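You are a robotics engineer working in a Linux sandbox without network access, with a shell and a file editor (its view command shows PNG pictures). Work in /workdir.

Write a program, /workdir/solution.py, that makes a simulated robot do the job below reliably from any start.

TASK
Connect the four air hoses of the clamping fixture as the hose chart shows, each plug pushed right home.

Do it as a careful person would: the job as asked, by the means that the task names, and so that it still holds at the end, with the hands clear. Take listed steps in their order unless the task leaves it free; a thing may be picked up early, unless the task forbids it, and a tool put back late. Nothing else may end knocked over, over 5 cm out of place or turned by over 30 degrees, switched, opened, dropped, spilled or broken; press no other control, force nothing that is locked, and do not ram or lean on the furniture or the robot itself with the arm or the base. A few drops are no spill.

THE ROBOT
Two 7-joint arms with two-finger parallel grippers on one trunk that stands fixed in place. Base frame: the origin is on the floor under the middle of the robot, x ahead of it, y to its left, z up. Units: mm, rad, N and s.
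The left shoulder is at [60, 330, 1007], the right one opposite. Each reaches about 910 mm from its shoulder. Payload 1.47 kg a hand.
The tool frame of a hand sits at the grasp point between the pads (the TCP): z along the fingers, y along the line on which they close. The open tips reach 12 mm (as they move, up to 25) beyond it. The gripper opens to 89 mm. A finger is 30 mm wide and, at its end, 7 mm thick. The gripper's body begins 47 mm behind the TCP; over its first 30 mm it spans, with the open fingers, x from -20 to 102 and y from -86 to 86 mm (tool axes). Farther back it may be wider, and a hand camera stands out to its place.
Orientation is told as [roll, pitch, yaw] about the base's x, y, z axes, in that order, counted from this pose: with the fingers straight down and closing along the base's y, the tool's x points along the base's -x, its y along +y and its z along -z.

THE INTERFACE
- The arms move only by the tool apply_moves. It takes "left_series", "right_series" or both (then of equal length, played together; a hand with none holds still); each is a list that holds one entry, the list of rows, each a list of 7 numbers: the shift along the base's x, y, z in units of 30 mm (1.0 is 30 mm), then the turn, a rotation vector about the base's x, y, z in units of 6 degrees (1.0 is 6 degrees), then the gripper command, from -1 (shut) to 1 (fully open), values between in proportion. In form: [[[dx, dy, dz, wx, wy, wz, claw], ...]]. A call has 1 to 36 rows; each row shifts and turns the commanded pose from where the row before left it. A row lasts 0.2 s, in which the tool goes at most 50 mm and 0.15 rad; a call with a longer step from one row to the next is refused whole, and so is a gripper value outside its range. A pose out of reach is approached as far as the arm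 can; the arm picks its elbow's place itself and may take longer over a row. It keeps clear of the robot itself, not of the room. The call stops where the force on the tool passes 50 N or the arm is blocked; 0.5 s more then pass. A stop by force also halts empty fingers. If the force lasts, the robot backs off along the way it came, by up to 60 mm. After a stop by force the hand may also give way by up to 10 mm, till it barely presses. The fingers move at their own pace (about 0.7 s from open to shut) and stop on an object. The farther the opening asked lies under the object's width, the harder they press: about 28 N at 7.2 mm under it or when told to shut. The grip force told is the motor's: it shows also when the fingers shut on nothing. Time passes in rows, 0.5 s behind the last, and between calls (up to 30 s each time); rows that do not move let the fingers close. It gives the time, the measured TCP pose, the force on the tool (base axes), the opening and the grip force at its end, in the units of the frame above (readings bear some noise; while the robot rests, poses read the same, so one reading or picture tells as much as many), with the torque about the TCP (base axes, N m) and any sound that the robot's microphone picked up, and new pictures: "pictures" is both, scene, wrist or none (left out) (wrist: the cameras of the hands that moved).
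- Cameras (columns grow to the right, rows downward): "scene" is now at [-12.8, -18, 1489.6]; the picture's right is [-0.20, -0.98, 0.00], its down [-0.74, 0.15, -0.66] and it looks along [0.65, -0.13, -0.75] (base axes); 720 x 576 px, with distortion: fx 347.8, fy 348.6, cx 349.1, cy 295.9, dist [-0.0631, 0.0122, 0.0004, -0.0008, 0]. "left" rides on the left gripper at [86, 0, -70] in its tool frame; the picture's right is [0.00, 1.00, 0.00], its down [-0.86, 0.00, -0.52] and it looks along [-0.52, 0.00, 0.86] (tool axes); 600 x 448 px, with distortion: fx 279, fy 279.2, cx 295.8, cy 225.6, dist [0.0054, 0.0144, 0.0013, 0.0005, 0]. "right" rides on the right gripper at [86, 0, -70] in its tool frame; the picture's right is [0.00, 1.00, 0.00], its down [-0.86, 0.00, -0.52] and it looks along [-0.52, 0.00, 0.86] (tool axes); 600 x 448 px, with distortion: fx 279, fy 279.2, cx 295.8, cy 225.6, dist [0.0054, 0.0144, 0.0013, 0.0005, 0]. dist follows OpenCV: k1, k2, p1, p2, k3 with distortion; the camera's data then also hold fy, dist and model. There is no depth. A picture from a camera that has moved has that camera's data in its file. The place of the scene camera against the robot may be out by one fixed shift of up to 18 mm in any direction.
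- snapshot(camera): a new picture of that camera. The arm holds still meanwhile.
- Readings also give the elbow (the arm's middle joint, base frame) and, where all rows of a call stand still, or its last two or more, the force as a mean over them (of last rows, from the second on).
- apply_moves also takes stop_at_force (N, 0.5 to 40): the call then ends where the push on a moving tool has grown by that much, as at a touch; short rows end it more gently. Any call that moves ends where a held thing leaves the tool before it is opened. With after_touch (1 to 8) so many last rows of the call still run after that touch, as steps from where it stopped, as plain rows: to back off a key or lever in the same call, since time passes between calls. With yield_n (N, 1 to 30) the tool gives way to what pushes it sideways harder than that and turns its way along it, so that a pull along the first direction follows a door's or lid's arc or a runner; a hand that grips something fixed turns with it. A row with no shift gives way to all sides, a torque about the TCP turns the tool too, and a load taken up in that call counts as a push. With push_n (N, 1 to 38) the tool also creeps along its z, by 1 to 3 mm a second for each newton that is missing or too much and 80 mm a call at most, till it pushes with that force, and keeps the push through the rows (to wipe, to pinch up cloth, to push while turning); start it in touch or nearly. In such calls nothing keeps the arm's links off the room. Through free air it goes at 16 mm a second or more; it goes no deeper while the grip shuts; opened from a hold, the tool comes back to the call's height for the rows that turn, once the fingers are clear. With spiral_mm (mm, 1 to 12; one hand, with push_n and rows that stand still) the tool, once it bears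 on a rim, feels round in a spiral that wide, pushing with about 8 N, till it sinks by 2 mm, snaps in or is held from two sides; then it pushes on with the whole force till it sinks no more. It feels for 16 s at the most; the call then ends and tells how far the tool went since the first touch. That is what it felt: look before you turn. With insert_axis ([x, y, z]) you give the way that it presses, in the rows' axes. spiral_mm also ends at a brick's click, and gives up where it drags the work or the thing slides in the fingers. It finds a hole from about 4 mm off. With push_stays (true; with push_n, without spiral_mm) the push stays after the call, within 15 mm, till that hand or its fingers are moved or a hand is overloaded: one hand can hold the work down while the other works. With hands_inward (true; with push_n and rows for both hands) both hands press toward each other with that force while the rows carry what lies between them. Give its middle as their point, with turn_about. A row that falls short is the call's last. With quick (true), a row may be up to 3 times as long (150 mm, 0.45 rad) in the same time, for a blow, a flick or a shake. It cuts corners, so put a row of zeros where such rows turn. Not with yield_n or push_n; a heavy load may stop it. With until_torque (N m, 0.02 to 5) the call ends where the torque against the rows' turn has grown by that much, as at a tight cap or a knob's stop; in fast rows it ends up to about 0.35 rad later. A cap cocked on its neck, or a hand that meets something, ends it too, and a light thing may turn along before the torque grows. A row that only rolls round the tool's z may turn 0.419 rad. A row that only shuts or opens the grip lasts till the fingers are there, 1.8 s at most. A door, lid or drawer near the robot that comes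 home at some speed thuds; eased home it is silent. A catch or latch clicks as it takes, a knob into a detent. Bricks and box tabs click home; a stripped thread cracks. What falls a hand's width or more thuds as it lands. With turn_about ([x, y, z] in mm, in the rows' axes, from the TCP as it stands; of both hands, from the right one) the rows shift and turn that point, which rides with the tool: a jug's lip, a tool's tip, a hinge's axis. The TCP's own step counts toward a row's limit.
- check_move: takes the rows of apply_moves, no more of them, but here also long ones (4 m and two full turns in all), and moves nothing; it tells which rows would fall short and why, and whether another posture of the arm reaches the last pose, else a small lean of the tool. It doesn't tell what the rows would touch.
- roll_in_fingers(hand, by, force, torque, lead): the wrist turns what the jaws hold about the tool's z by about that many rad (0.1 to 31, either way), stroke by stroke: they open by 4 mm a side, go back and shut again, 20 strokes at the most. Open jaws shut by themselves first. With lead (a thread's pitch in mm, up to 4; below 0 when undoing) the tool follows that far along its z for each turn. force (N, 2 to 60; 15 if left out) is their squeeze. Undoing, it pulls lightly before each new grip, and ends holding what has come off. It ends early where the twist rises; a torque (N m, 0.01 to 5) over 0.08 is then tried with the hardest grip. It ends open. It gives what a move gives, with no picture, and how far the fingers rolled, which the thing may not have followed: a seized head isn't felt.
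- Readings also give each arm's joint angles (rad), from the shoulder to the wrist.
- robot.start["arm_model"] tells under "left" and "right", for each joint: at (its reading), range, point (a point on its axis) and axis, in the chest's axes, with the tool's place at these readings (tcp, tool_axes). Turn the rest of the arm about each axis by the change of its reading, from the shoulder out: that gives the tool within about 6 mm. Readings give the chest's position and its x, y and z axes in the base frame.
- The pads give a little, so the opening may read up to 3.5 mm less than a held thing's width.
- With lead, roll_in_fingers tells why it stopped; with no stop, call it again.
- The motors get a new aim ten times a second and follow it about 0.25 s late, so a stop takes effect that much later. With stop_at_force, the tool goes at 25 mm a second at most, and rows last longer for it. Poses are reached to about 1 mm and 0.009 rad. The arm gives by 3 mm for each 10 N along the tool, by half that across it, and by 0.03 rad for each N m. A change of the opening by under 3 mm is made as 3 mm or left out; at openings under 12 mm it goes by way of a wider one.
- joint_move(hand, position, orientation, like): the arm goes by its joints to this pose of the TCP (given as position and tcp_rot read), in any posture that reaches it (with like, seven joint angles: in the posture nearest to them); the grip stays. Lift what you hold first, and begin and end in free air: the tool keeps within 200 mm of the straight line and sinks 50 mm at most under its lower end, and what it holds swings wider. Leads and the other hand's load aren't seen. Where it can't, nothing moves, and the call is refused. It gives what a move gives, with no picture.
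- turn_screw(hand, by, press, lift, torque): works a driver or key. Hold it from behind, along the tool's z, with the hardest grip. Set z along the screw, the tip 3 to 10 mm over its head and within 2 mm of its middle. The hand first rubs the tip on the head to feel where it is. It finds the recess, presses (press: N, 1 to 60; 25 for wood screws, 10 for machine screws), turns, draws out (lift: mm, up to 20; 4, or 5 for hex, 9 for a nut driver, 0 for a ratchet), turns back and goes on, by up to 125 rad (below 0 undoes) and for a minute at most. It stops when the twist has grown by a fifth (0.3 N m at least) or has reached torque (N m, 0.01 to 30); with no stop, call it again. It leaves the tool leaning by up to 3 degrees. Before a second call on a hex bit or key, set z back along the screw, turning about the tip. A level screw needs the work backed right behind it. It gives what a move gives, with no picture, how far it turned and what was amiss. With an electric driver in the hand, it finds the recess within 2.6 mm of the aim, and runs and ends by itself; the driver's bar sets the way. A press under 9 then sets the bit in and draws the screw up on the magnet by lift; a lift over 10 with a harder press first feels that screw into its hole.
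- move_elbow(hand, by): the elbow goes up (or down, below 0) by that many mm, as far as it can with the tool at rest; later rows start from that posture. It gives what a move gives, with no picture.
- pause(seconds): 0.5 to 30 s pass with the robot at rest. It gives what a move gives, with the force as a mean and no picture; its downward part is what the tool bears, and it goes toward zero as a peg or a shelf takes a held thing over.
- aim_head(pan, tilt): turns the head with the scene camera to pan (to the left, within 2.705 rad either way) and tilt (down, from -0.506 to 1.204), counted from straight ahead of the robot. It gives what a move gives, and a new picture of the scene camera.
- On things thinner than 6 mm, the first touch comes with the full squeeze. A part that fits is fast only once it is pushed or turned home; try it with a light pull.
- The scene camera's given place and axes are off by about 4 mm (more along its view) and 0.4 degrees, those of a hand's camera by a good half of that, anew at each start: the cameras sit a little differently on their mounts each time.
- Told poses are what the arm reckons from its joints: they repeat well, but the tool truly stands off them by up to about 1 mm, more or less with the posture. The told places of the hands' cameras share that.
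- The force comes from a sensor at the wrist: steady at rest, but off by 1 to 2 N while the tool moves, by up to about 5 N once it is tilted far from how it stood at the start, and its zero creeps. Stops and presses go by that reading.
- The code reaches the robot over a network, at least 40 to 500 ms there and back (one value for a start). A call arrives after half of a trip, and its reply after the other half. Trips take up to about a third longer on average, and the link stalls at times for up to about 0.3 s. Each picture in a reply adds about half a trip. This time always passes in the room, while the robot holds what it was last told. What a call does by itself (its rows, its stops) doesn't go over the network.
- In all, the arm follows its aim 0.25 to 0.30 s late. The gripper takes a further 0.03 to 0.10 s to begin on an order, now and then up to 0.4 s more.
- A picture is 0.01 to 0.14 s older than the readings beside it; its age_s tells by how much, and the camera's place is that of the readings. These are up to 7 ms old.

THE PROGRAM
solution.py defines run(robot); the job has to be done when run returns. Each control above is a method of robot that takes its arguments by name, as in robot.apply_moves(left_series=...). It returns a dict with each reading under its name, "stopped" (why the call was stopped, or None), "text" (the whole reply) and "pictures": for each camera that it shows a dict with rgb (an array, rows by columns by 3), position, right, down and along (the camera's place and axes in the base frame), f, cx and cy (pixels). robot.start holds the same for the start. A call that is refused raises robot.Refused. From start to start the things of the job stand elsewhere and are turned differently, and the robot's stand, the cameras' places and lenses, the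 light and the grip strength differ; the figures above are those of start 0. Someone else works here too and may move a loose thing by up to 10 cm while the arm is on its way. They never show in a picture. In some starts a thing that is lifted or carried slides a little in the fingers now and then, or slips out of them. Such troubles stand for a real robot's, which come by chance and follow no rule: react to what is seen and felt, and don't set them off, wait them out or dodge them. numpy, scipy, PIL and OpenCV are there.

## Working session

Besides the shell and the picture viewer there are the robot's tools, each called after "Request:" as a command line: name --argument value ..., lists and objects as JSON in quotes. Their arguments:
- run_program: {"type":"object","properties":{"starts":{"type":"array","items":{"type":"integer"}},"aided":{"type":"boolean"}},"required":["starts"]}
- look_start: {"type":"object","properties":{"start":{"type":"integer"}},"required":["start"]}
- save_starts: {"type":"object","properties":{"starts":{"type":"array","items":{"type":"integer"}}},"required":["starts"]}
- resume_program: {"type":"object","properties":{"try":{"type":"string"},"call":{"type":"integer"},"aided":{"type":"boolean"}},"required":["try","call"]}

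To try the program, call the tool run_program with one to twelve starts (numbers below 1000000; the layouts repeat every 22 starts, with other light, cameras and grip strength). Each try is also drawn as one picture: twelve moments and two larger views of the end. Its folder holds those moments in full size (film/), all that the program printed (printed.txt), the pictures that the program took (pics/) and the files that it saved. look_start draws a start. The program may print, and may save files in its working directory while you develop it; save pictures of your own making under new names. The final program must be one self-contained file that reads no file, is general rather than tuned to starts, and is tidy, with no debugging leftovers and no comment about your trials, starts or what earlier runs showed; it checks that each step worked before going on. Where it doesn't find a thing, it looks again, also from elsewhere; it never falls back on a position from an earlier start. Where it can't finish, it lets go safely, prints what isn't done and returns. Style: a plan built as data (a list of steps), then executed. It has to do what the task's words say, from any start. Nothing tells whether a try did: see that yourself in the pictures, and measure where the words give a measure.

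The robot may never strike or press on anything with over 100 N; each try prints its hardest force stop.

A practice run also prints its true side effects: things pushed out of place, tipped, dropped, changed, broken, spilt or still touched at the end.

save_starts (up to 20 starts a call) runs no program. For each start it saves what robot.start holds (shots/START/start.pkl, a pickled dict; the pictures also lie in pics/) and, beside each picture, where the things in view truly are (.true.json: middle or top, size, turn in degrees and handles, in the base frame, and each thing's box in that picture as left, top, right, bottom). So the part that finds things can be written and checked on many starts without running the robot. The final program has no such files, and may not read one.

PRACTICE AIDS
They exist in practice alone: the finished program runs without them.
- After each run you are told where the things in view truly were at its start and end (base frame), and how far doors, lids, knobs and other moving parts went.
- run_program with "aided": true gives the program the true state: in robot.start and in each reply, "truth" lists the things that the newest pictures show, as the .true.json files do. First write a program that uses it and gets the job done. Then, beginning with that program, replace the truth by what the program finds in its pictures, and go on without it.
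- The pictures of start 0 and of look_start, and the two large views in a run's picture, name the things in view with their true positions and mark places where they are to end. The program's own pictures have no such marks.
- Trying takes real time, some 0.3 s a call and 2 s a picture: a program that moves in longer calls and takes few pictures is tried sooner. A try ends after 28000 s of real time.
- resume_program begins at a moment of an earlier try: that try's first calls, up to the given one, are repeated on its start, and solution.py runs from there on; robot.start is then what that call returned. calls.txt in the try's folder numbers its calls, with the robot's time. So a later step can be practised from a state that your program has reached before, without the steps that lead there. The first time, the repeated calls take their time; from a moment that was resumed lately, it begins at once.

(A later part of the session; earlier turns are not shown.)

```bash
cd /workdir; sed -n 300,580p src/m_job.py
```

```text
        say("relay", hand.name, hold, plug is wanted)  #DBG
        self.grips.append(plug.point(hold[0]))
        seen = self.look_closely(hand, plug, plug.heading + hold[1])
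        start, end = (hand.facing(self.pinch_pose(p, *hold))[0] for p in (seen, laid))
        radius = plug_radius(hold[0] - FINGER_HALF_WIDTH)
        hand.set_gap(2 * radius + 6)
        self.touch_down(hand, start, slack=7.8)
        hand.set_gap(0)
        say("pinch", hand.gap)  #DBG
        if hand.gap < 2 * radius - 3:
            raise Setback("the fingers did not close on the plug")
        self.carry(hand, shifted(start, 35 * UP), shifted(end, 35 * UP))
        self.lay_down(hand, shifted(end, 1.5 * UP))
        self.lift_off(hand)
        plug.centre = laid.centre

    def rake(self, plug):
        """Draws a hose away from the fixture, with the shut finger tips behind it or else on top."""
        fixture = self.fixture
        way = np.vstack([plug.point(span(-16, 8, HOSE_STEP)[::-1]), plug.hose])
        depths, sides, _ = fixture.local(way).T
        depths = ndimage.maximum_filter(depths, 5)
        taken = [PORTS[p.port] for p in self.plugs if p.port]
        places = [i for i in range(len(way) - (25 if plug.other.port else 4))
                  if depths[i] < -10 and all(abs(sides[i] - side) > 36 for side in taken)]
        if not places:
            raise Setback("no room behind the hose for the fingers")
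        i = min(places, key=lambda i: HOSE_STEP * abs(i - 9) + 200 * (i < 9) + 60 * self.tries(way[i])
                + np.interp(depths[i], [-38, -28, -10], [0, 100, 500]))
        self.grips.append(way[i])
        depth = min(depths[i] + 12, -26 if depths[i] < -32 else -17)
        lean = max(np.degrees(np.arccos(min((-3 - depth) / (2 * FINGER_HALF_WIDTH), 1))), 40)
        start = low_pose(fixture.over_table(depth, sides[i]), fixture.heading, lean)
        pull = np.clip(fixture.local(plug.centre)[0] + 108, 40, 110)
        hand = self.choose_hand(start)
        if hand is None:
            raise Setback("the hose is out of reach")
        say("rake", hand.name, i, depths[i], sides[i], lean, pull)  #DBG
        hand.set_gap(0)
        height = self.touch_down(hand, start, slack=12 if i >= 9 else 2 * PLUG_RADIUS + 3)
        if height and height > HOSE_RADIUS + 1:
            hand.go(shifted(hand.pose, -1.5 * UP))
        hand.move(shifted(hand.pose, -pull * fixture.inward), stride=5, stop_at_force=12)
        hand.move(shifted(hand.pose, 8 * fixture.inward + 15 * UP), stride=6, stop_at_force=12)
        self.lift_off(hand)

    def haul_in(self, point, heading, port):
        """Pinches a hose at the table's edge and draws its end up, to the side of its port."""
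        fixture = self.fixture
        start = low_pose(point - HOSE_RADIUS * UP - FINGER_HALF_WIDTH * ahead(heading), heading, 0)
        side, goal = fixture.local(point)[1], np.sign(PORTS[port]) * 200
        way = [low_pose(fixture.over_table(depth, side + share * (goal - side), height), fixture.heading, LEAN)
               for depth, share, height in HAUL]
        hand = self.choose_hand(start, *way)
        if hand is None:
            raise Setback("the hose is out of reach")
        hand.set_gap(28)
        self.touch_down(hand, start, slack=3)
        hand.set_gap(0)
        say("haul", hand.name, fixture.local(point), heading, hand.gap)  #DBG
        if not hand.holding:
            raise Setback("the fingers did not close on the hose")
        hand.move(*way, stride=10, turn=5, stop_at_force=10)
        say("hauled", fixture.local(hand.position), hand.stopped, hand.gap, hand.force)  #DBG
        self.lay_down(hand, low_pose(fixture.over_table(*fixture.local(hand.position)[:2], 3),
                                     fixture.heading, LEAN))
        self.lift_off(hand)

    def fetch(self, port):
        """The plug for a port; if that isn't plain to see, its hose may hang off the table."""
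        known = [p for p in self.survey() if p.other and all(q.port or q.match > 0.8 for q in (p, p.other))]
        with suppress(Setback):
            plug = self.plug_for(port)
            if plug.port or plug in known:
                return plug
        colour = next(line[2] for line in self.chart if port in line[:2])
        for view in self.views[::1 if PORTS[port] > 0 else -1]:
            if stray := view.stray_hose(colour, known):
                self.haul_in(*stray, port)
                raise Setback("the hose had to be drawn back onto the table first")
        return self.plug_for(port)

    def make_free(self, plug, port):
        """Moves a plug that can't be gripped as it lies; the step then starts anew."""
        if self.find_holds(plug):
            self.relay(plug, port)
            raise Setback("the plug had to be laid free first")
        self.rake(plug)
        raise Setback("the plug had to be drawn from the fixture first")

    def clear_front(self, attempt, port):
        """Gets the plug for a port away from the fixture, before other hoses hang over it."""
        plug = self.fetch(port)
        if not plug.port and self.near_fixture(plug):
            self.make_free(plug, port)

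    def pick(self, hand, plug, port):
        """Grips a plug by its sleeve."""
        seen = self.look_closely(hand, plug, plug.heading)
        if not self.lies_free(seen):
            self.make_free(plug, port)
        self.grips.append(plug.point(GRIP_CORNER))
        hand.set_gap(np.clip(2 * (self.finger_room(seen) - FINGER_TIP - 1), 20, 28))
        self.touch_down(hand, hand.facing(self.grip_pose(seen))[0])
        hand.set_gap(0)
        say("grip", hand.gap)  #DBG
        if not 13 < hand.gap < 18.5:
            raise Setback("the fingers did not close on the plug")

    # ---- plugging in

    def port_pose(self, port, stand_off):
        """The pose that holds a gripped plug's tip so far in front of a port."""
        fixture = self.fixture
        corner = (fixture.port(port) - (stand_off + PLUG_TIP - GRIP_CORNER) * fixture.inward
                  - PLUG_RADIUS * UP)
        return low_pose(corner, fixture.heading, LEAN)

    def find_mouth(self, picture, port, marks):
        fixture = self.fixture

        def score(x):
            place = fixture.port(port) + x[0] * fixture.inward + x[1] * fixture.left
            return marks.match(picture, place, fixture.heading, 0.5)

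        guess = max(product(span(-8, 8, 1), span(-8, 8, 2)), key=score)
        (depth, side), match = climb(score, guess, [1, 1])
        say("mouth", port, depth, side, match)  #DBG
        if match < 0.55:
            raise Setback(f"port {port} is not in view")
        return fixture.port(port) + depth * fixture.inward + side * fixture.left

    def aim(self, hand, colour, port):
        """Looks at plug and port together; gives the pose that sets the tip on the mouth."""
        fixture, picture = self.fixture, hand.look()
        mouth = self.find_mouth(picture, port, PORT_MARKS)
        corner = hand.position - low_pose(np.zeros(3), *hand.pose[3:5])[:3]
        expected = corner - GRIP_CORNER * fixture.inward + PLUG_RADIUS * UP
        held, match = TableView(picture, fixture).fit_held_plug(colour, expected, fixture.heading)
        slide, side, _ = fixture.axes @ (held - expected)
        note_held(self, hand, held, match, slide, side)  #DBG
        if match < 0.6 or not -7 < slide < 9 or abs(side) > 3:
            raise Setback("the plug has shifted in the fingers")
        shift = mouth - held - PLUG_TIP * fixture.inward
        return shifted(hand.pose, [shift[0], shift[1], 0])

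    def press(self, hand, unloaded, origin, deepest):
        """Pushes along the line through origin till the plug snaps home; tells how deep it got.

        The arm gives way under the load, so each stride also steers it back onto that line.
        """
        axes, held = self.fixture.axes, attitude(*hand.pose[3:])
        lead, steer, twist, twisted, force = np.zeros((5, 3))
        wiggle, at_limit = cycle(WIGGLE), 0
        for _ in range(60):
            stride = np.clip(0.6 * (HOME_FORCE + force[0]), 0, 2)
            step = stride * (lead / lead[0] if lead[0] > 3 else np.array([1.0, 0, 0])) + steer
            before = hand.position
            hand.play([hand.row(step @ axes / 2, twist / 2)] * 2 + [hand.row()] * 2)
            lead, twisted = lead + step - axes @ (hand.position - before), twisted + twist
            force, place = axes @ (hand.force - unloaded), axes @ (hand.position - origin)
            sway = next(wiggle) if -force[0] > WIGGLE_FORCE else (0, 0)
            steer = np.r_[0, np.clip(0.8 * (sway - place[1:]) + 0.2 * force[1:], -3, 3)]
            twist = Rotation.from_matrix(held @ attitude(*hand.pose[3:]).T).as_rotvec(degrees=True)
            note_press(self, place, force, lead, hand)  #DBG
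            at_limit += -force[0] > HOME_FORCE - 3
            if (hand.snapped or hand.stopped or place[0] > deepest or at_limit > len(WIGGLE)
                    or (place[0] < PAST_RIM and -force[0] > RIM_FORCE)):
                break
        if not hand.stopped:
            hand.play([hand.row(-lead @ axes / 4, -twisted / 4)] * 4)
        return place[0]

    def insert(self, hand, at_mouth):
        """Feels for the bore, round the aim if the tip meets the rim, and pushes the plug in."""
        inward, left = self.fixture.inward, self.fixture.left

        def depth():
            return (hand.position - at_mouth[:3]) @ inward

        for side, rise in BORE_SEARCH:
            line = shifted(at_mouth, side * left + rise * UP)
            hand.move(shifted(hand.pose, -max(depth() + 5, 0) * inward), shifted(line, -5 * inward), stride=8)
            hand.go(shifted(line, -4 * inward))
            hand.settle()
            if hand.gap < 13:
                raise Setback("the plug slipped out of the fingers")
            unloaded = hand.force
            hand.move(shifted(line, PLUG_ENTRY * inward), stride=1.2, stop_at_force=8)
            say("enter", side, rise, depth(), hand.force - unloaded, true_tip(self, hand))  #DBG
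            reached = depth() if hand.snapped else self.press(hand, unloaded, at_mouth[:3], PLUG_ENTRY + 5)
            if hand.snapped or reached > 6.5:
                return
            if reached > PAST_RIM:
                raise Setback("the plug jams in the mouth of the port")
        raise Setback("the plug does not find the bore")

    def shortfall(self, hand, colour, port):
        """Lets go and looks from above how far the plug stands out of its home place."""
        fixture = self.fixture
        hand.set_gap(28)
        self.lift_off(hand)
        hand.go(shifted(self.port_pose(port, 70), 50 * UP))
        picture = hand.look()
        home = self.find_mouth(picture, port, LABEL_MARKS) - PLUG_SHOULDER * fixture.inward
        seen = TableView(picture, fixture).fit_plug(colour, home, fixture.heading)
        short, side, _ = fixture.axes @ (home - seen.centre)
        say("short", short, side, seen.match, true_tip(self, hand, port))  #DBG
        if seen.match < (0.45 if hand.snapped else 0.6) or abs(side) > 4 or short > 12:
            raise Setback(f"the plug did not stay in port {port}")
        return short, seen

    def push_from_behind(self, hand, plug, short):
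        """Presses a plug home by the back of its sleeve, the fingers round the hose."""
        pose = low_pose(plug.point(PLUG_REAR - 34) - 18 * UP, self.fixture.heading, 12)
        hand.set_gap(26)
        hand.go(shifted(pose, 60 * UP))
        if not any(hand.move(pose, stride=5, stop_at_force=10) for _ in range(2)):
            raise Setback("the fingers don't get behind the plug")
        hand.set_gap(7)
        hand.settle()
        self.press(hand, hand.force, hand.position - PAST_RIM * self.fixture.inward, PAST_RIM + short + 13)

    def connect(self, attempt, port):
        """Puts the right plug into a port and sees that it is home."""
        plug = self.fetch(port)
        if plug.port and port in self.home:
            return
        self.home.discard(port)
        deepest = self.port_pose(port, -PLUG_ENTRY - 25)
        if plug.port:
            hand = self.choose_hand(deepest)
            if hand is None:
                raise Setback(f"port {port} is out of reach")
            hand.snapped = False
        else:
            hand = self.lies_free(plug) and self.choose_hand(self.grip_pose(plug), deepest)
            if not hand:
                self.make_free(plug, port)
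            self.pick(hand, plug, port)
            ready = self.port_pose(port, STAND_OFF)
            ready[2] = hand.position[2] + PORT_HEIGHT - PLUG_RADIUS
            self.carry(hand, shifted(hand.pose, 65 * UP), shifted(ready, 26 * UP), ready)
            hand.snapped = False
            self.insert(hand, self.aim(hand, plug.colour, port))
        self.touched = True
        short, seen = self.shortfall(hand, plug.colour, port)
        if short > (3.0 if hand.snapped else 1.0):
            self.push_from_behind(hand, seen, short)
            short, seen = self.shortfall(hand, plug.colour, port)
            if short > (3.0 if hand.snapped else 2.0):
                raise Setback(f"the plug in port {port} is not home")
        plug.port = port
        self.home.add(port)

    def check(self, attempt):
        """Compares the hoses in the ports with the chart."""
        self.touched = True
        seated = {plug.port: plug for plug in self.survey() if plug.port in self.home}

        def done(first, second, colour):
            return all(name in seated and seated[name].colour == colour
                       and (seated[name].other is None or seated[name].other.port == partner)
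                       for name, partner in ((first, second), (second, first)))

        self.connected = [line for line in self.chart if done(*line)]
        if self.connected != self.chart:
            raise Setback(f"{len(self.connected)} of {len(self.chart)} hoses are connected")

    def withdraw(self, attempt):
        self.let_go()
        self.park(*self.hands)
```

```bash
cd /workdir; cat src/d_hoses.py
```

```text
# ------------------------------------------------------------------ plugs and hoses

# A plug, along its axis from its middle.
PLUG_RADIUS, PLUG_TIP, PLUG_SHOULDER, PLUG_REAR = 8.0, 22.0, 8.0, -22.0
NIPPLE_RADIUS = 3.5
HOSE_RADIUS, HOSE_LENGTH, HOSE_STEP = 3.0, 400.0, 6.0
COLOURS = ("blue", "yellow")


@dataclass(eq=False)
class Plug:
    colour: str
    centre: np.ndarray
    heading: float
    match: float
    view: "TableView"
    port: str = None
    other: "Plug" = None
    hose: np.ndarray = None

    def point(self, along):
        return self.centre + np.multiply.outer(along, ahead(self.heading))

    def local(self, points):
        return (points - self.centre) @ level_axes(self.heading).T

    def distance(self, plug):
        """How far it would have had to move to be the other plug; one in a port stays there."""
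        if self.port or plug.port:
            return 0 if self.port == plug.port else np.inf
        return np.linalg.norm(self.centre - plug.centre)

    def overlaps(self, plug):
        body = span(-18, 6, 6)
        rise = np.abs(self.centre[2] - plug.centre[2])
        return distances(self.point(body), plug.point(body)).min() < 9 + rise / 2


def plug_radius(along):
    return np.where(along <= PLUG_SHOULDER, PLUG_RADIUS, NIPPLE_RADIUS)


def plug_pattern(colour, a, b):
    """A plug from above: its height, its share of colour, and all but one or the other flank."""
    radius = np.interp(a, [-22.5, -22, -18, 8, 8.5], [HOSE_RADIUS, 5, 8, 8, 0])
    height = np.sqrt(np.maximum(radius ** 2 - b ** 2, 0))
    front = PLUG_SHOULDER if colour == "yellow" else 0.0  # the brass hexagon passes for yellow
    shown = inside(b, -radius, radius, 1.5) * inside(a, -99, front, 1.5)
    near = (a >= -38) & (a <= 20) & (np.abs(b) <= 12)
    halves = [near & (side * b <= np.maximum(radius - 1, 3)) for side in (1, -1)]
    return np.stack([a, b, height], axis=-1), shown, halves


PLUG_PATTERNS = {colour: plug_pattern(colour, *np.mgrid[-38:21, -12:13]) for colour in COLOURS}


class TableView:
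    """A picture of the table, with the blue and the yellow parts told from the rest."""

    def __init__(self, picture, fixture):
        self.picture, self.fixture = picture, fixture
        top = self.plane(0, span(-250, -20, 2), span(-480, 480, 2))
        seen = picture.sample(picture.rgb, top)
        seen = seen[seen.mean(axis=2) > 40]
        plain = np.median(seen if len(seen) else picture.rgb.reshape(-1, 3), axis=0)
        red, blue = picture.rgb[..., 0], picture.rgb[..., 2]
        lit = np.clip((red / plain[0] - 0.7) / 0.4, 0, 1)
        self.layers = {"yellow": (red - blue - (plain[0] - plain[2]) - 10) * lit,
                       "blue": blue * plain[0] / plain[2] - red - 15}
        for colour, layer in self.layers.items():
            seen = picture.sample(layer, top)
            full = np.percentile(seen[seen > 30], 75) if (seen > 30).sum() > 50 else 70.0
            layer = np.clip(layer / np.float32(full), 0, 1)
            width = int(30 * picture.focal[0] / (picture.position[2] - fixture.table)) * 2 + 1
            broad = cv2.medianBlur((255 * layer).astype(np.uint8), width) > 60
            self.layers[colour] = np.where(broad, np.float32(0.4), layer)  # floor or wood, no hose
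        blue = blue * plain[0] / plain[2]
        self.tint = (red - blue) / (red + blue + 20)

    def plane(self, height, depths, sides):
        fixture = self.fixture
        return grid(fixture.over_table(0, 0, height), fixture.inward, depths, fixture.left, sides)

    def shows(self, colour, points):
        return self.picture.sample(self.layers[colour], points)

    def on_level(self, point, height):
        """Where the line of sight through a point meets a level above the table."""
        ray = point - self.picture.position
        return point + ray * (self.fixture.table + height - point[2]) / ray[2]

    def plug_likeness(self, colour, centre, heading):
        """How well a plug fits here; other hoses may lie along one flank or across it."""
        points, shown, halves = PLUG_PATTERNS[colour]
        points = centre + points @ level_axes(heading)
        own, other = (self.shows(name, points) for name in sorted(COLOURS, key=colour.__ne__))
        filled = np.nan_to_num(own[19:37, 8:17]).mean()
        seen = np.maximum(own, other * shown)
        one_sided = max(likeness(seen[half], shown[half]) for half in halves)
        return max(likeness(seen, shown), one_sided - 0.1) * min(1.0, filled / 0.65)

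    def fit_plug(self, colour, centre, heading):
        def score(x):
            return self.plug_likeness(colour, np.array([x[0], x[1], centre[2]]), x[2])

        (x, y, heading), match = climb(score, [centre[0], centre[1], heading], [2, 2, 6])
        return Plug(colour, np.array([x, y, centre[2]]), wrap(heading), match, self)

    def fit_held_plug(self, colour, centre, heading):
        """The place of a plug that lies in the shade of the fingers, and how well it fits."""
        points, shown, _ = PLUG_PATTERNS["yellow"]
        sleeve = PLUG_PATTERNS["blue"][1] * (2 if colour == "blue" else 0)
        axes, tint = level_axes(heading), np.clip(self.tint, -0.4, 0.4)

        def score(x):
            seen = self.picture.sample(tint, centre + (points[14:] + [x[0], x[1], 0]) @ axes)
            return likeness(seen, (shown - sleeve)[14:])

        shift, match = climb(score, max(product(span(-12, 12, 2), [0]), key=score), [1, 1])
        return centre + shift @ axes[:2], match

    def seated_plugs(self):
        plugs = []
        for name in PORTS:
            home = self.fixture.port(name) - PLUG_SHOULDER * self.fixture.inward
            plug = max((self.fit_plug(colour, home, self.fixture.heading) for colour in COLOURS),
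                       key=lambda plug: plug.match)
            depth, side, _ = self.fixture.axes @ (plug.centre - home)
            straight = abs(wrap(plug.heading - self.fixture.heading)) < 20
            if plug.match > 0.65 and straight and -16 < depth < 8 and abs(side) < 7:
                plugs.append(replace(plug, port=name))
        return plugs

    def lying_plugs(self, colour, seated):
        """All that looks like a plug on the table, some of it both ways round."""
        ground = self.plane(PLUG_RADIUS, span(TABLE_EDGE - 30, 16, 2), span(-600, 600, 2))
        seen, headings = np.nan_to_num(self.shows(colour, ground)), span(0, 345, 15)
        window = grid(0, self.fixture.inward, span(-38, 38, 2), self.fixture.left, span(-38, 38, 2))
        contrast = np.zeros((len(headings), *seen.shape))
        for layer, heading in zip(contrast, headings):
            _, shown, halves = plug_pattern(colour, window @ ahead(heading), window @ ahead(heading + 90))
            for half in halves:
                kernel = (shown - shown[half].mean()) * half
                np.maximum(layer, cv2.filter2D(seen, -1, kernel / np.sum(kernel ** 2)), out=layer)
        peaks = (contrast == ndimage.maximum_filter(contrast, (5, 7, 7), mode="wrap")) & (contrast > 0.52)
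        fits = [self.fit_plug(colour, ground[i, j], headings[k]) for k, i, j in np.argwhere(peaks)]
        found = [replace(p, centre=self.on_level(p.centre, PLUG_RADIUS)) for p in seated]
        for plug in sorted(fits, key=lambda p: -p.match):
            if plug.match > 0.62 and not any(
                    p.port or p.match > plug.match + 0.12 or abs(wrap(p.heading - plug.heading)) < 40
                    for p in found if p.overlaps(plug)):
                found.append(plug)
        return [p for p in found if not p.port and self.fixture.local(p.centre)[0] > TABLE_EDGE + 3]

    def trace(self, plug, ends):
        """Follows a plug's hose; for each of the ends, the cost and the way to it."""
        bends = np.array([-45.0, -24, -12, -5, 0, 5, 12, 24, 45])
        ways = self.on_level(plug.point(PLUG_REAR), HOSE_RADIUS)[None, None]
        headings, costs = np.array([plug.heading + 180]), np.zeros(1)
        best = [(np.inf, None)] * len(ends)
        for length in span(HOSE_STEP, HOSE_LENGTH + 96, HOSE_STEP):
            headings = (headings[:, None] + bends).ravel()
            parents = np.arange(len(headings)) // len(bends)
            tips = ways[parents, -1] + HOSE_STEP * ahead(headings)
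            shown = np.minimum(np.nan_to_num(self.shows(plug.colour, tips[None])[0]) / 0.7, 1)
            costs = (costs[:, None] + (bends / 30) ** 2).ravel() + 1 - shown
            order = np.argsort(costs)
            cells = np.rint(np.c_[tips[:, :2] / 2, headings / 10])[order] @ [1e8, 1e4, 1]
            keep = order[np.sort(np.unique(cells, return_index=True)[1])[:500]]
            ways = np.concatenate([ways[parents[keep]], tips[keep, None]], axis=1)
            headings, costs = headings[keep], costs[keep]
            for i, end in enumerate(ends):
                goal = self.on_level(end.point(PLUG_REAR), HOSE_RADIUS)
                total = (costs + np.linalg.norm(ways[:, -1] - goal, axis=1) / 3
                         + np.abs(wrap(headings - end.heading)) / 20
                         + abs(length - HOSE_LENGTH) / (15 if end.port or plug.port else 5))
                if total.min() < best[i][0]:
                    best[i] = (total.min(), ways[total.argmin()])
        return best

    def links(self, colour, seated):
        """The possible hoses of a colour, each as its cost, its two plugs and its way."""
        plugs = [p for p in seated if p.colour == colour] + self.lying_plugs(colour, seated)
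        for plug in plugs:
            ends = [end for end in plugs if not end.overlaps(plug)]
            for end, (cost, way) in zip(ends, self.trace(plug, ends)):
                yield cost + 80 * (2 - plug.match - end.match), plug, end, way

    def clutter(self, plug=None, with_hose=False):
        """Points of the table that blue or yellow things cover, but for the given plug."""
        ground = self.plane(HOSE_RADIUS, span(-300, -4, 1.5), span(-600, 600, 1.5))
        points = ground[sum(self.shows(colour, ground) for colour in COLOURS) > 0.45]
        own = [(plug.point(span(-20, 6, 2)), PLUG_RADIUS + 2.5)] if plug else []
        own += [(plug.hose, HOSE_RADIUS + 4.5)] if with_hose else []
        for centres, radius in own:
            rays = points - self.picture.position
            misses = np.linalg.norm(np.cross(rays[:, None], centres - self.picture.position), axis=2)
            points = points[misses.min(axis=1) > radius * np.linalg.norm(rays, axis=1)]
        return points

    def stray_hose(self, colour, known):
        """Where a hose that belongs to none of the known plugs leaves the table, and its heading."""
        ground = self.plane(HOSE_RADIUS, TABLE_EDGE + span(3, 60, 1.5), span(-450, 450, 1.5))
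        points = ground[self.shows(colour, ground) > 0.6]
        for plug in known:
            points = points[distances(points, [*plug.hose, *plug.point(span(-24, 24, 6))]) > 13]
        depths = self.fixture.local(points)[:, 0]
        if np.sum(depths < TABLE_EDGE + 25) < 30:
            return None
        points = points[distances(points, [points[np.argsort(depths)[5]]]) < 36]
        x, y, _ = np.linalg.svd(points - points.mean(axis=0))[2][0]
        return points.mean(axis=0), np.degrees(np.arctan(y / x))


def find_plugs(views, earlier):
    """The plugs in several views; each is linked with its hose's other end, or is in a port.

    Where hoses touch or cross, the pairing that keeps their ends nearest to the earlier ones wins.
    """
    def same(plug, other):
        return plug.port == other.port if plug.port or other.port else plug.overlaps(other)

    def worth(link):
        cost, plug, end, _ = link
        drift = min([p.distance(plug) + p.other.distance(end)
                     for p in earlier if p.other and p.colour == plug.colour] + [500])
        return 80 - cost - drift / 30

    def apart(links):
        return not any(same(p, q) for a, b in combinations(links, 2) for p in a[1:3] for q in b[1:3])

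    sightings = sorted((plug for view in views for plug in view.seated_plugs()), key=lambda p: p.match)
    seated = list({plug.port: plug for plug in sightings}.values())
    plugs = []
    for colour in COLOURS:
        links = sorted((link for view in views for link in view.links(colour, seated)), key=worth)[-40:]
        choices = [choice for count in (0, 1, 2) for choice in combinations(links, count)]
        for cost, plug, end, way in max(filter(apart, choices), key=lambda c: sum(map(worth, c))):
            plug.other, plug.hose, end.other, end.hose = end, way, plug, way[::-1]
            plug.cost = end.cost = cost  #DBG
            plugs += [plug, end]
    return plugs + [plug for plug in seated if plug.other is None]


def count_linked(plugs):
    return sum(plug.other is not None for plug in plugs)
```

```bash
cd /workdir; ls runs/033_start79 | head -30; sed -n 15,70p runs/033_start79/calls.txt | cut -c1-200; head -60 runs/033_start79/dbg.txt | cut -c1-200
```

```text
016_survey.png
029_survey.png
066_survey.png
069_survey.png
072_survey.png
091_survey.png
094_survey.png
097_survey.png
1001_survey.png
1004_survey.png
1007_survey.png
1010_survey.png
1013_survey.png
1016_survey.png
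1019_survey.png
1022_survey.png
1025_survey.png
1028_survey.png
1031_survey.png
1034_survey.png
1037_survey.png
1040_survey.png
1043_survey.png
1046_survey.png
1049_survey.png
1052_survey.png
1055_survey.png
1058_survey.png
1061_survey.png
1064_survey.png
15 36.9 s snapshot
16 37.3 s snapshot
17 45.8 s apply_moves
18 46.0 s check_move
19 47.7 s apply_moves
20 50.2 s apply_moves
21 51.7 s apply_moves
22 55.2 s apply_moves
23 56.1 s apply_moves
24 60.2 s apply_moves
25 61.6 s apply_moves
26 63.5 s apply_moves
27 66.8 s apply_moves
28 66.9 s snapshot
29 67.3 s snapshot
30 76.0 s apply_moves
31 76.2 s check_move
32 79.1 s apply_moves
33 79.2 s snapshot
34 81.3 s apply_moves
35 82.4 s apply_moves
36 83.9 s apply_moves
37 86.8 s apply_moves
38 87.7 s apply_moves
39 89.0 s apply_moves
40 97.4 s apply_moves
41 97.5 s snapshot
42 99.9 s apply_moves
43 100.8 s apply_moves
44 102.1 s apply_moves
45 104.5 s apply_moves
46 106.0 s apply_moves
47 107.4 s apply_moves
48 108.9 s apply_moves
49 110.4 s apply_moves
50 111.9 s apply_moves
51 113.4 s apply_moves
52 114.9 s apply_moves
53 116.4 s apply_moves
54 117.9 s apply_moves
55 119.4 s apply_moves
56 120.9 s apply_moves
57 122.4 s apply_moves
58 123.9 s apply_moves
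59 125.4 s apply_moves
60 126.7 s apply_moves
61 128.2 s apply_moves
62 129.4 s apply_moves
63 129.6 s snapshot
64 133.3 s apply_moves
65 133.4 s snapshot
66 133.7 s snapshot
67 139.1 s apply_moves
68 139.3 s snapshot
69 139.5 s snapshot
70 145.2 s apply_moves
  [2] cam left [ 0.2 -1.7 -0.9] 1.00
  [3] cam right [ 0.8 -1.4  3.3] 1.00
  [3] chart (np.float64(940.3936666496071), np.float64(142.0), np.float64(907.4200505477789), np.float64(7.0)) [(array([945.9, 142.9, 906.3,   5.5]), np.int64(8), np.float32(0.1108341)), (array([944. 
  [3] Fixture(middle=array([682.4,  30.9, 785.4]), heading=np.float64(0.4054878559204093)) [('1', 'B', 'blue'), ('2', 'A', 'yellow'), ('3', 'C', 'blue'), ('4', 'D', 'yellow')]
find the fixture and read the chart: done
  [11] touch 0.87
  [12] table 739.09
feel the table: done
  [15] cam left [-0.8 -1.5 -0.1] 1.00
  [16] cam right [ 0.4 -1.2  3.6] 1.00
  [16] survey b (-85,415,98):97-(-23,-19,-81):97 c7 | b (-220,-286,-101):97-(-129,141,78):97 c4 | y (-57,-105,-80):81-(-84,334,91):90 c27 | y (-35,144,77):88-(-104,-289,-97):95 c15
  [18] rake left 18 -37.97 77.73 40 84.66
  [22] touch 0.16
make room for plug 1: the plug had to be drawn from the fixture first
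  [28] cam left [-0.8 -1.2 -0.4] 1.00
  [29] cam right [ 0.7 -1.   3.7] 1.00
  [29] survey b (-78,-16,-74):98-(-84,414,95):97 c11 | b (-220,-286,-101):97-(-129,142,79):98 c4 | y (-100,149,78):86-(-105,-289,-97):95 c18 | y (-88,331,78):91-(-65,-97,-66):86 c19
make room for plug 2: done
make room for plug 1: done
make room for plug 4: done
make room for plug 3: done
  [33] cam left [ 0.5 -1.2 -1.1] 0.88
  [33] hover [-67.2 -96. ] -66.02 m 0.89 vs survey [-2.4 -1.   0. ] room 19.25
  [37] touch 0.70
  [39] grip 15.60
  [40] HEARD thud, thud, thud
  [41] mouth 2 1.03 -0.03 0.89
  [41] held left slide 1.56 side 0.22 m 0.85 gap 15.60
  [45] enter 0 0 1.01 [ 0.  -0.1 -0. ] 
  [46]      press [2.2 0.1 0.6] [-3.4  0.7  1.6] [ 0.8  0.  -0.8]   
  [47]      press [ 2.5 -0.1  1. ] [-5.8  1.2  3.8] [ 2.5  0.3 -1.4]   
  [48]      press [ 2.6 -0.1  1. ] [-10.4   2.1   5. ] [ 4.4  0.6 -1.4]   
  [49]      press [2.7 0.  0.1] [-13.1   1.1   5.2] [ 6.3  1.2 -0.9]   
  [50]      press [ 7.9 -0.1 -1.4] [-8.4 -0.4  1.6] [3.1 1.9 1.2]   
  [51]      press [ 8.3  0.1 -0.5] [-6.  -2.7 -1.4] [4.7 3.  2.6]   
  [52]      press [ 8.5 -0.  -0.5] [-8.8 -3.  -1.8] [6.5 3.8 3.8]   
  [53]      press [ 9.2 -0.  -0.6] [-11.4  -3.3  -2. ] [7.8 4.5 5.1]   
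  [54]      press [ 9.4 -0.2 -0.6] [-14.3  -3.1  -2.2] [9.6 5.2 6.4]   
  [55]      press [ 9.7  0.1 -0.7] [-15.6  -3.3  -4. ] [11.3  5.5  7.9]   
  [56]      press [10.  -0.  -0.5] [-18.6  -2.9  -3.8] [13.   5.9  8.9]   
  [57]      press [10.7  0.1 -0.5] [-21.7  -2.6  -3.9] [14.3  6.2  9.9]   
  [58]      press [14.6  0.3  0.7] [-18.6  -3.2  -4.8] [12.4  6.2  9.7]  SNAP 
  [63] mouth 2 1.26 -0.26 0.88
  [63] short 0.18 0.15 0.84 
yellow plug into port 2: done
  [65] cam left [-1.  -1.4 -0.3] 1.00
  [66] cam right [ 0.5 -0.8  3.9] 1.00
  [66] survey b (-84,414,95):97-(-79,-16,-75):95 c11 | y 2:87-(-92,329,63):92 c18 | y (-99,149,78):86-(-105,-289,-97):96 c16
  [69] cam right [ 0.3 -0.8  3.3] 1.00
  [69] survey b (-78,-17,-74):95-(-84,414,95):97 c12 | y 2:83-(-92,330,63):92 c21 | y (-99,148,79):84-(-105,-289,-96):96 c18
  [72] survey b (-79,-16,-74):96-(-84,414,95):98 c10 | y (-92,329,63):92-2:87 c18 | y (-98,149,79):95-(-101,-286,-96):94 c9
  [72] place [-149.9  -41.9] -104.89 75.00 24.79
  [74] relay left [-7, 0] True
  [76] hover [-80.7 -15.4] -74.88 m 0.98 vs survey [-1.6 -1.   0. ] room 8.23
  [80] touch 5.51
  [82] pinch 16.00
blue plug into port 1: the plug had to be laid free first
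  [91] survey b (-146,-44,-106):96-(-73,389,83):97 c11 | y (-98,-294,-79):96-(-108,120,67):83 c24 | y (-93,331,62):94-2:83 c20
  [94] survey b (-74,388,83):98-(-146,-43,-107):96 c10 | y (-100,137,66):85-(-98,-295,-79):95 c20 | y 2:87-(-94,331,63):94 c17
  [97] survey b (-74,388,83):97-(-146,-44,-107):96 c11 | y (-101,137,65):82-(-98,-294,-79):95 c22 | y (-94,331,63):94-2:83 c20
```

```bash
cd /workdir; python3 dev/sv.py 033_start79 29 66; cat dev/sv.py; cat dev/run.py
```

```text
import sys,cv2,numpy as np,glob
D=sys.argv[1]; ks=sys.argv[2:]
fs=['runs/%s/%03d_survey.png'%(D,int(k)) for k in ks] if ks else sorted(glob.glob('runs/%s/*_survey.png'%D))
ims=[cv2.imread(f)[8:190] for f in fs]
while len(ims)%2: ims.append(ims[0]*0)
for f,im in zip(fs,ims): cv2.putText(im,f.split('/')[-1][:3],(4,30),0,.5,(0,255,0),1)
cv2.imwrite('tmp/m.png',cv2.resize(np.vstack([np.hstack(ims[i:i+2]) for i in range(0,len(ims),2)]),None,fx=1.25,fy=1.25,interpolation=cv2.INTER_CUBIC))
import sys; sys.path.insert(0,'/workdir/dev')
from lib import *
import os,time
from scipy.spatial.transform import Rotation
class Run:
    def __init__(s,D):
        s.L=L=pk(D+'/log.pkl'); snaps=[i+1 for i,(n,kw,r) in enumerate(L) if n=='snapshot']
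        fs=sorted(x for x in glob.glob(D+'/pics/*.png') if not os.path.basename(x).startswith('000'))
        s.M=dict(zip(snaps,fs)); mid,hd,s.errs=pk(D+'/fixture.pkl'); s.f=S.Fixture(mid,hd)
    def pic(s,k):
        p=PP(s.M[k]); h='left' if 'left' in s.M[k] else 'right'
        r=[r for n,kw,r in s.L[:k] if h+'_tcp_rot' in r][-1]
        turn=Rotation.from_euler("xyz", r[h+"_tcp_rot"]) * Rotation.from_euler("z", np.pi)
        p.position+=turn.as_matrix()@np.diag([1,-1,-1.])@s.errs[h=='right']; return p
    def views(s,k): return [S.TableView(s.pic(j),s.f) for j in (k-1,k)]
    def truth(s,k): return [t for t in s.L[k-1][2].get('truth',[]) if 'plug' in t['name']]
def describe(f,plugs):
    def nm(p): return (p.port or '(%d,%d,%d)'%(*f.local(p.centre)[:2],p.heading))+':%d'%(p.match*100)
    return ' | '.join('%s %s-%s c%d'%(p.colour[0],nm(p),nm(p.other) if p.other else '?',getattr(p,'cost',-1)) for i,p in enumerate(plugs) if p.other is None or plugs.index(p.other)>i)
```

View /workdir/tmp/m.png

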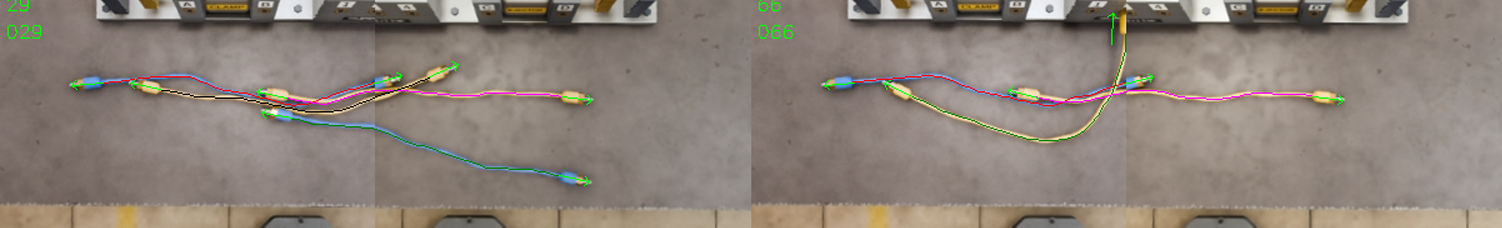

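```bash
cd /workdir; ls runs/033_start79/pics | head -30; ls runs/033_start79/film; ls runs/ | tail -50
```

```text
000_left.json
000_left.png
000_right.json
000_right.png
000_scene.json
000_scene.png
002_left.json
002_left.png
003_right.json
003_right.png
010_left.json
010_left.png
020_left.json
020_left.png
021_right.json
021_right.png
037_left.json
037_left.png
038_right.json
038_right.png
043_left.json
043_left.png
054_left.json
054_left.png
080_left.json
080_left.png
083_left.json
083_left.png
084_right.json
084_right.png
00_0s.png
01_60s.png
02_133s.png
03_220s.png
04_357s.png
05_561s.png
06_875s.png
07_1092s.png
08_1358s.png
09_1679s.png
10_2184s.png
11_2622s.png
015_start0
016_start0
017_start0
018_start0
019_start0
019_start12
019_start17
020_start0
021_start0
022_start0
023_start0
023_start17
024_start17
025_start23
025_start25
025_start26
025_start28
026_start25
027_start25
028_start17
029_start23
029_start25
029_start28
029_start32
030_start44
030_start46
030_start47
030_start48
030_start49
030_start51
030_start56
030_start57
030_start58
030_start59
030_start64
030_start65
031_start57
032_start47
033_start69
033_start70
033_start74
033_start75
033_start77
033_start79
033_start80
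033_start82
033_start83
033_start84
033_start85
033_start87
```

```bash
cd /workdir; ls dev; cat dev/wrap.py; for f in dev/x_*.py; do echo "== $f"; head -30 $f; done | head -150
```

```text
base.py
base2.py
build.sh
cam.py
e1.py
exp.py
final.sh
kin.py
layouts.py
lib.py
mont.py
pv.py
r21.py
run.py
sub.py
sv.py
wrap.py
x_press.py


# ---- development logging only
import pickle as _pk, traceback as _tb, builtins as _bi
np.set_printoptions(suppress=True,precision=1,linewidth=200)
_LOG=open('dbg.txt','w')
def _f(a): return '%.2f'%a if isinstance(a,float) else str(a)
def say(*a): _LOG.write('  [%d] '%len(ROBOT.log)+' '.join(map(_f,a))+'\n'); _LOG.flush()
def print(*a):
    _LOG.write(' '.join(map(str,a))+'\n'); _LOG.flush()
    if not str(a[0]).endswith('done'): _bi.print(*a)
_N=[0]
def _save(tag,im):
    cv2.imwrite('%03d_%s.png'%(len(ROBOT.log),tag),im)
def _bgr(a): return np.clip(np.nan_to_num(a),0,255).astype(np.uint8)[:,:,::-1].copy()
def note_survey(job,views,plugs):
    f,s=job.fixture,1.8
    g=views[0].plane(4,span(-310,50,s)[::-1],span(-540,540,s)[::-1])
    a,b=[v.picture.sample(v.picture.rgb,g) for v in views]
    w=np.zeros(a.shape[:2],bool); w[:,:a.shape[1]//2]=True
    im=_bgr(np.where(w[...,None],a,b))
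    def px(p): q=f.local(p); return (int(round((540-q[1])/s)),int(round((50-q[0])/s)))
    for i,p in enumerate(plugs):
        if p.other is not None and plugs.index(p.other)>i:
            cv2.polylines(im,[np.array([px(q) for q in p.hose])],False,[(0,0,255),(0,130,0),(255,0,255),(0,0,0),(255,255,255)][sum(1 for k,q in enumerate(plugs[:i]) if q.other is not None and plugs.index(q.other)>k)%5],1)
        cv2.arrowedLine(im,px(p.point(-22)),px(p.point(22)),(0,255,0) if p.other else (0,0,255),1,tipLength=.2)
    cv2.putText(im,str(len(ROBOT.log)),(4,16),0,.5,(0,255,0),1)
    _save('survey',im)
    def nm(p): return (p.port or '(%d,%d,%d)'%(*f.local(p.centre)[:2],p.heading))+':%d'%(p.match*100)
    say('survey',' | '.join('%s %s-%s c%d'%(p.colour[0],nm(p),nm(p.other) if p.other else '?',getattr(p,'cost',-1)) for i,p in enumerate(plugs) if p.other is None or plugs.index(p.other)>i))
    _pk.dump((f.middle,f.heading,[np.median(h.camera_errors,axis=0) for h in job.hands]),open('fixture.pkl','wb'))
def _true(p):
    T=[t for t in ROBOT.truth or [] if 'plug' in t['name']]
    return min(T,key=lambda t:np.linalg.norm(np.array(t['centre'])-p)) if T else None
def note_pick(job,plug,seen,room):
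    t=_true(seen.centre); R=np.array([ahead(seen.heading),ahead(seen.heading+90),UP])
    say('hover',job.fixture.local(seen.centre)[:2],seen.heading,'m',seen.match,'vs survey',R@(seen.centre-plug.centre),'room',room,*(('true-seen',R@(t['centre']-seen.centre),t['tilt']) if t else ()))
def note_held(job,hand,held,match,slide,side):
    t=_true(held)
    say('held',hand.name,'slide',slide,'side',side,'m',match,'gap',hand.gap,*(('true-seen',t['centre']-held,'z',t['centre'][2],t['tilt']) if t else ()))
def true_tip(job,hand,port=None):
    t=_true(job.fixture.port(port) if port else hand.position+[20,0,-20])
    return (t['centre'],t['tilt']) if t else ''
def note_press(job,reached,force,lead,hand):
    say('     press',reached,force,lead,true_tip(job,hand),'SNAP' if hand.snapped else '',hand.stopped or '')
class _Proxy:
    def __init__(s, r):
        s._r=r; s.start=r.start; s.Refused=r.Refused; s.log=[]; s.truth=r.start.get('truth')
    def __getattr__(s, name):
        f=getattr(s._r,name)
        def call(**kw):
            rep=f(**kw)
            if rep.get('truth'): s.truth=rep['truth']
            s.log.append((name,kw,{k:v for k,v in rep.items() if k not in('pictures','text')}))
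            if rep.get('heard') and 'snap' not in str(rep['heard']): say('HEARD',rep['heard'])
            if rep.get('stopped') and 'stop_at_force' not in kw: say('STOPPED',rep['stopped'])
            return rep
        return call
_run=run
def run(robot):
    global ROBOT
    ROBOT=p=_Proxy(robot)
    try: _run(p)
    except Exception: print(_tb.format_exc())
    finally: _pk.dump(p.log,open('log.pkl','wb'))
== dev/x_press.py

def run(robot):
    hand=Hand(robot,'right'); hand.claw=-1.0
    job=Job.__new__(Job); job.fixture=Fixture(np.array([683,-70,786.8]),0.0)
    global say
    say=lambda *a: _bi.print(*a)
    job.press(hand,hand.force,hand.position-[5,0,0],19)
```

```bash
cd /workdir; grep -n "HEARD\|survey\|relay\|rake\|done" runs/030_start57/dbg.txt | cut -c1-210 | head -60; grep -l "HEARD.*thud" runs/03*/dbg.txt runs/029*/dbg.txt; grep -H "HEARD.*thud" runs/03*/dbg.txt runs/029*/dbg.txt | head -40
```

```text
5:find the fixture and read the chart: done
8:feel the table: done
11:  [16] survey b (-25,-17,-82):96-(-88,416,98):96 c8 | b (-130,140,78):97-(-220,-287,-101):97 c5 | y (-60,-102,-81):90-(-88,333,93):92 c15 | y (-104,-290,-97):95-(-36,143,77):89 c13
12:  [18] rake left 12 -42.02 72.08 82.14
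17:  [29] survey b (-86,415,95):96-(-79,-14,-74):97 c14 | b (-219,-287,-101):97-(-130,141,78):98 c4 | y (-67,-94,-66):90-(-89,332,80):91 c16 | y (-97,147,77):88-(-104,-290,-97):95 c14
18:make room for plug 2: done
19:make room for plug 1: done
20:make room for plug 4: done
21:make room for plug 3: done
23:  [31] relay right [-16, 0] True
25:  [33] hover [-67.4 -98.2] -66.86 m 0.95 vs survey [ 3.3 -1.6  0. ] room 20.09 true-seen [0.1 0.2 0.8] 87
31:  [54] survey b (-80,-14,-75):97-(-86,415,95):96 c29 | b (-129,140,78):97-(-219,-287,-101):97 c5 | y (-98,147,78):78-(-104,-290,-98):95 c22 | y (-92,318,79):92-(-137,-117,-95):91 c14
33:  [56] relay right [-7, 0] True
35:  [58] hover [-81.2 -16.8] -75.76 m 0.97 vs survey [ 1.6 -1.6  0. ] room 8.04 true-seen [-0.3  1.1  0.8] 90
40:  [73] survey b (-73,346,82):97-(-209,-62,-118):96 c15 | b (-221,-287,-102):97-(-132,141,78):96 c14 | y (-103,-300,-88):92-(-114,133,61):78 c26 | y (-91,317,78):92-(-137,-117,-90):81 c24
42:  [75] relay left [16, 0] True
43:  [77] hover [-117.8  130.4] 60.73 m 0.82 vs survey [-3.9  1.6  0. ] room -1.89 true-seen [ 1.1 -1.3  5.8] 90
47:  [87] survey b (-221,-287,-101):97-(-135,142,81):96 c14 | b (-71,346,82):97-(-208,-63,-119):96 c11 | y (-103,-300,-88):93-(-113,135,63):77 c27 | y (-137,-117,-92):80-(-91,316,78):92 c26
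49:  [89] relay left [16, 0] False
50:  [91] hover [-136.3  144.9] 81.33 m 0.98 vs survey [2.6 1.  0. ] room 3.43 true-seen [ 0.1 -1.2  0.8] 90
54:  [106] survey b (-62,345,83):97-(-200,-66,-116):94 c7 | b (-216,-273,-102):97-(-156,158,84):97 c5 | y (-91,316,77):92-(-137,-115,-92):82 c26 | y (-117,137,78):81-(-101,-302,-87):93 c24
55:  [110] hover [-157.3  160.9] 83.81 m 0.99 vs survey [2.3 0.9 0. ] room 27.14 true-seen [ 1.  -1.1  0.8] 90
76:blue plug into port 3: done
77:  [143] survey b (-171,-138,-125):83-(-37,274,80):97 c16 | b (-224,-346,-95):97-3:95 c8 | y (-137,-115,-108):77-(-91,316,77):92 c30 | y (-113,136,80):77-(-100,-302,-87):93 c30
79:  [145] relay left [-7, 0] True
80:  [147] hover [-116.5  130.8] 80.65 m 0.78 vs survey [-6.1  1.6  0. ] room 9.66 true-seen [ 5.3 -1.5  4.8] 93
84:  [162] survey b (-171,-138,-124):84-(-37,274,80):97 c16 | b 3:95-(-224,-346,-94):97 c8 | y (-136,-117,-105):77-(-91,316,75):92 c29 | y (-154,177,89):94-(-104,-249,-86):92 c15
86:  [164] relay right [-24, 180] True
87:  [166] hover [-136.6 -114.9] -92.39 m 0.77 vs survey [-2.3 -0.2  0. ] room 0 true-seen [ 6.4 -0.3  0.8] 90
91:  [181] survey b (-32,274,80):97-(-173,-133,-150):74 c27 | b 3:95-(-230,-358,-101):97 c7 | y (-107,206,83):86-(-158,-226,-105):93 c22 | y (-154,177,95):95-(-105,-250,-87):91 c16
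92:  [185] hover [-158.3 -226.3] -105.08 m 0.89 vs survey [0.  0.5 0. ] room 37.08 true-seen [0.9 0.3 0.8] 90
109:yellow plug into port 2: done
110:  [214] survey b 3:95-(-240,-249,-81):96 c10 | b (-39,279,72):97-(-176,-134,-102):96 c6 | y (-109,281,103):94-2:88 c24 | y (-105,-250,-87):92-(-154,177,95):95 c14
111:  [218] hover [-177.  -138.4] -102.83 m 0.98 vs survey [3.6 0.6 0. ] room 50.35 true-seen [-1.1 -0.5  0.8] 90
131:blue plug into port 1: done
132:  [250] survey b (-269,74,-155):64-3:94 c43 | b (-24,325,45):97-1:96 c7 | y (-103,309,83):93-2:88 c22 | y (-163,176,97):94-(-107,-253,-87):96 c16
134:  [252] relay left [-7, 180] True
135:  [254] hover [-163.9  175.2] 98.92 m 0.95 vs survey [-1.4  0.2  0. ] room 8.13 true-seen [1.7 0.9 0.8] 90
139:  [269] survey b (-269,74,-154):65-3:95 c42 | b (-27,324,44):97-1:96 c7 | y (-100,318,79):94-2:88 c22 | y (-191,177,108):87-(-106,-248,-86):93 c18
140:  [273] hover [-193.1  179.2] 107.84 m 0.96 vs survey [2.4 0.5 0. ] room 36.23 true-seen [ 0.2 -1.1  0.8] 90
160:yellow plug into port 4: done
161:  [305] survey b 3:95-(-263,28,140):62 c49 | b 1:95-(-91,267,59):97 c8 | y (-120,271,70):95-2:88 c28 | y (-96,-265,-69):95-4:91 c14
163:  [307] relay left [16, 0] True
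164:  [309] hover [-92.4 267.8] 59.08 m 0.99 vs survey [-0.3  0.8  0. ] room 7.71 true-seen [ 0.6 -1.2  0.8] 90
168:  [324] survey b (-272,4,-170):68-3:94 c44 | b (-146,335,90):97-1:95 c8 | y 2:88-(-121,287,66):94 c21 | y 4:91-(-109,-244,-72):96 c14
169:  [328] hover [-148.3  335.2] 89.89 m 0.99 vs survey [-0.4  1.5  0. ] room 26.01 true-seen [ 0.6 -1.2  0.8] 90
188:blue plug into port B: done
189:  [359] survey b 3:95-(-271,0,-166):66 c46 | b B:97-1:95 c9 | y 2:88-(-121,287,65):95 c22 | y 4:91-(-108,-244,-72):96 c15
190:  [364] hover [-260.8    4.1] 174.50 m 0.49 vs survey [-10.4  -6.    0. ] room 99.00 true-seen [  45.6   -0.3 -154.2] 5
192:  [368] survey b 3:95-(-271,-1,-166):66 c46 | b 1:95-B:97 c9 | y 2:88-(-121,287,64):94 c23 | y 4:91-(-108,-244,-71):96 c14
193:  [373] hover [-262.8    4.2] 173.68 m 0.49 vs survey [-8.1 -6.2  0. ] room 99.00 true-seen [  43.6    0.2 -154.2] 5
195:  [377] survey b (-270,0,-167):64-3:95 c48 | b 1:95-B:97 c8 | y 2:88-(-121,287,64):94 c22 | y 4:91-(-109,-243,-71):96 c15
196:  [382] hover [-263.8    4.8] 173.40 m 0.48 vs survey [-6.3 -6.   0. ] room 99.00 true-seen [  42.5    0.9 -154.2] 5
198:  [386] survey b 3:95-(-271,0,-166):64 c48 | b 1:95-B:97 c9 | y (-121,287,64):94-2:87 c24 | y 4:91-(-109,-244,-71):95 c15
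199:  [390] hover [-108.4 -242.7] -72.20 m 0.95 vs survey [-1.1  1.   0. ] room 99.00 true-seen [0.9 1.  0.8] 90
216:yellow plug into port D: done
217:  [419] survey b (-271,1,179):68-3:95 c47 | b 1:94-B:97 c9 | y (-132,265,76):95-2:88 c24 | y D:90-4:91 c20
218:  [423] hover [-133.8  265.1] 76.56 m 0.96 vs survey [-1.   1.4  0. ] room 99.00 true-seen [ 0.1 -1.8  0.8] 90
232:yellow plug into port A: done
233:  [449] survey b (-266,20,142):66-3:95 c46 | b B:98-1:95 c9 | y A:86-2:87 c27 | y 4:91-D:90 c20
runs/033_start79/dbg.txt
runs/029_start25/dbg.txt
runs/033_start79/dbg.txt:  [40] HEARD thud, thud, thud
runs/029_start25/dbg.txt:  [412] HEARD thud
```

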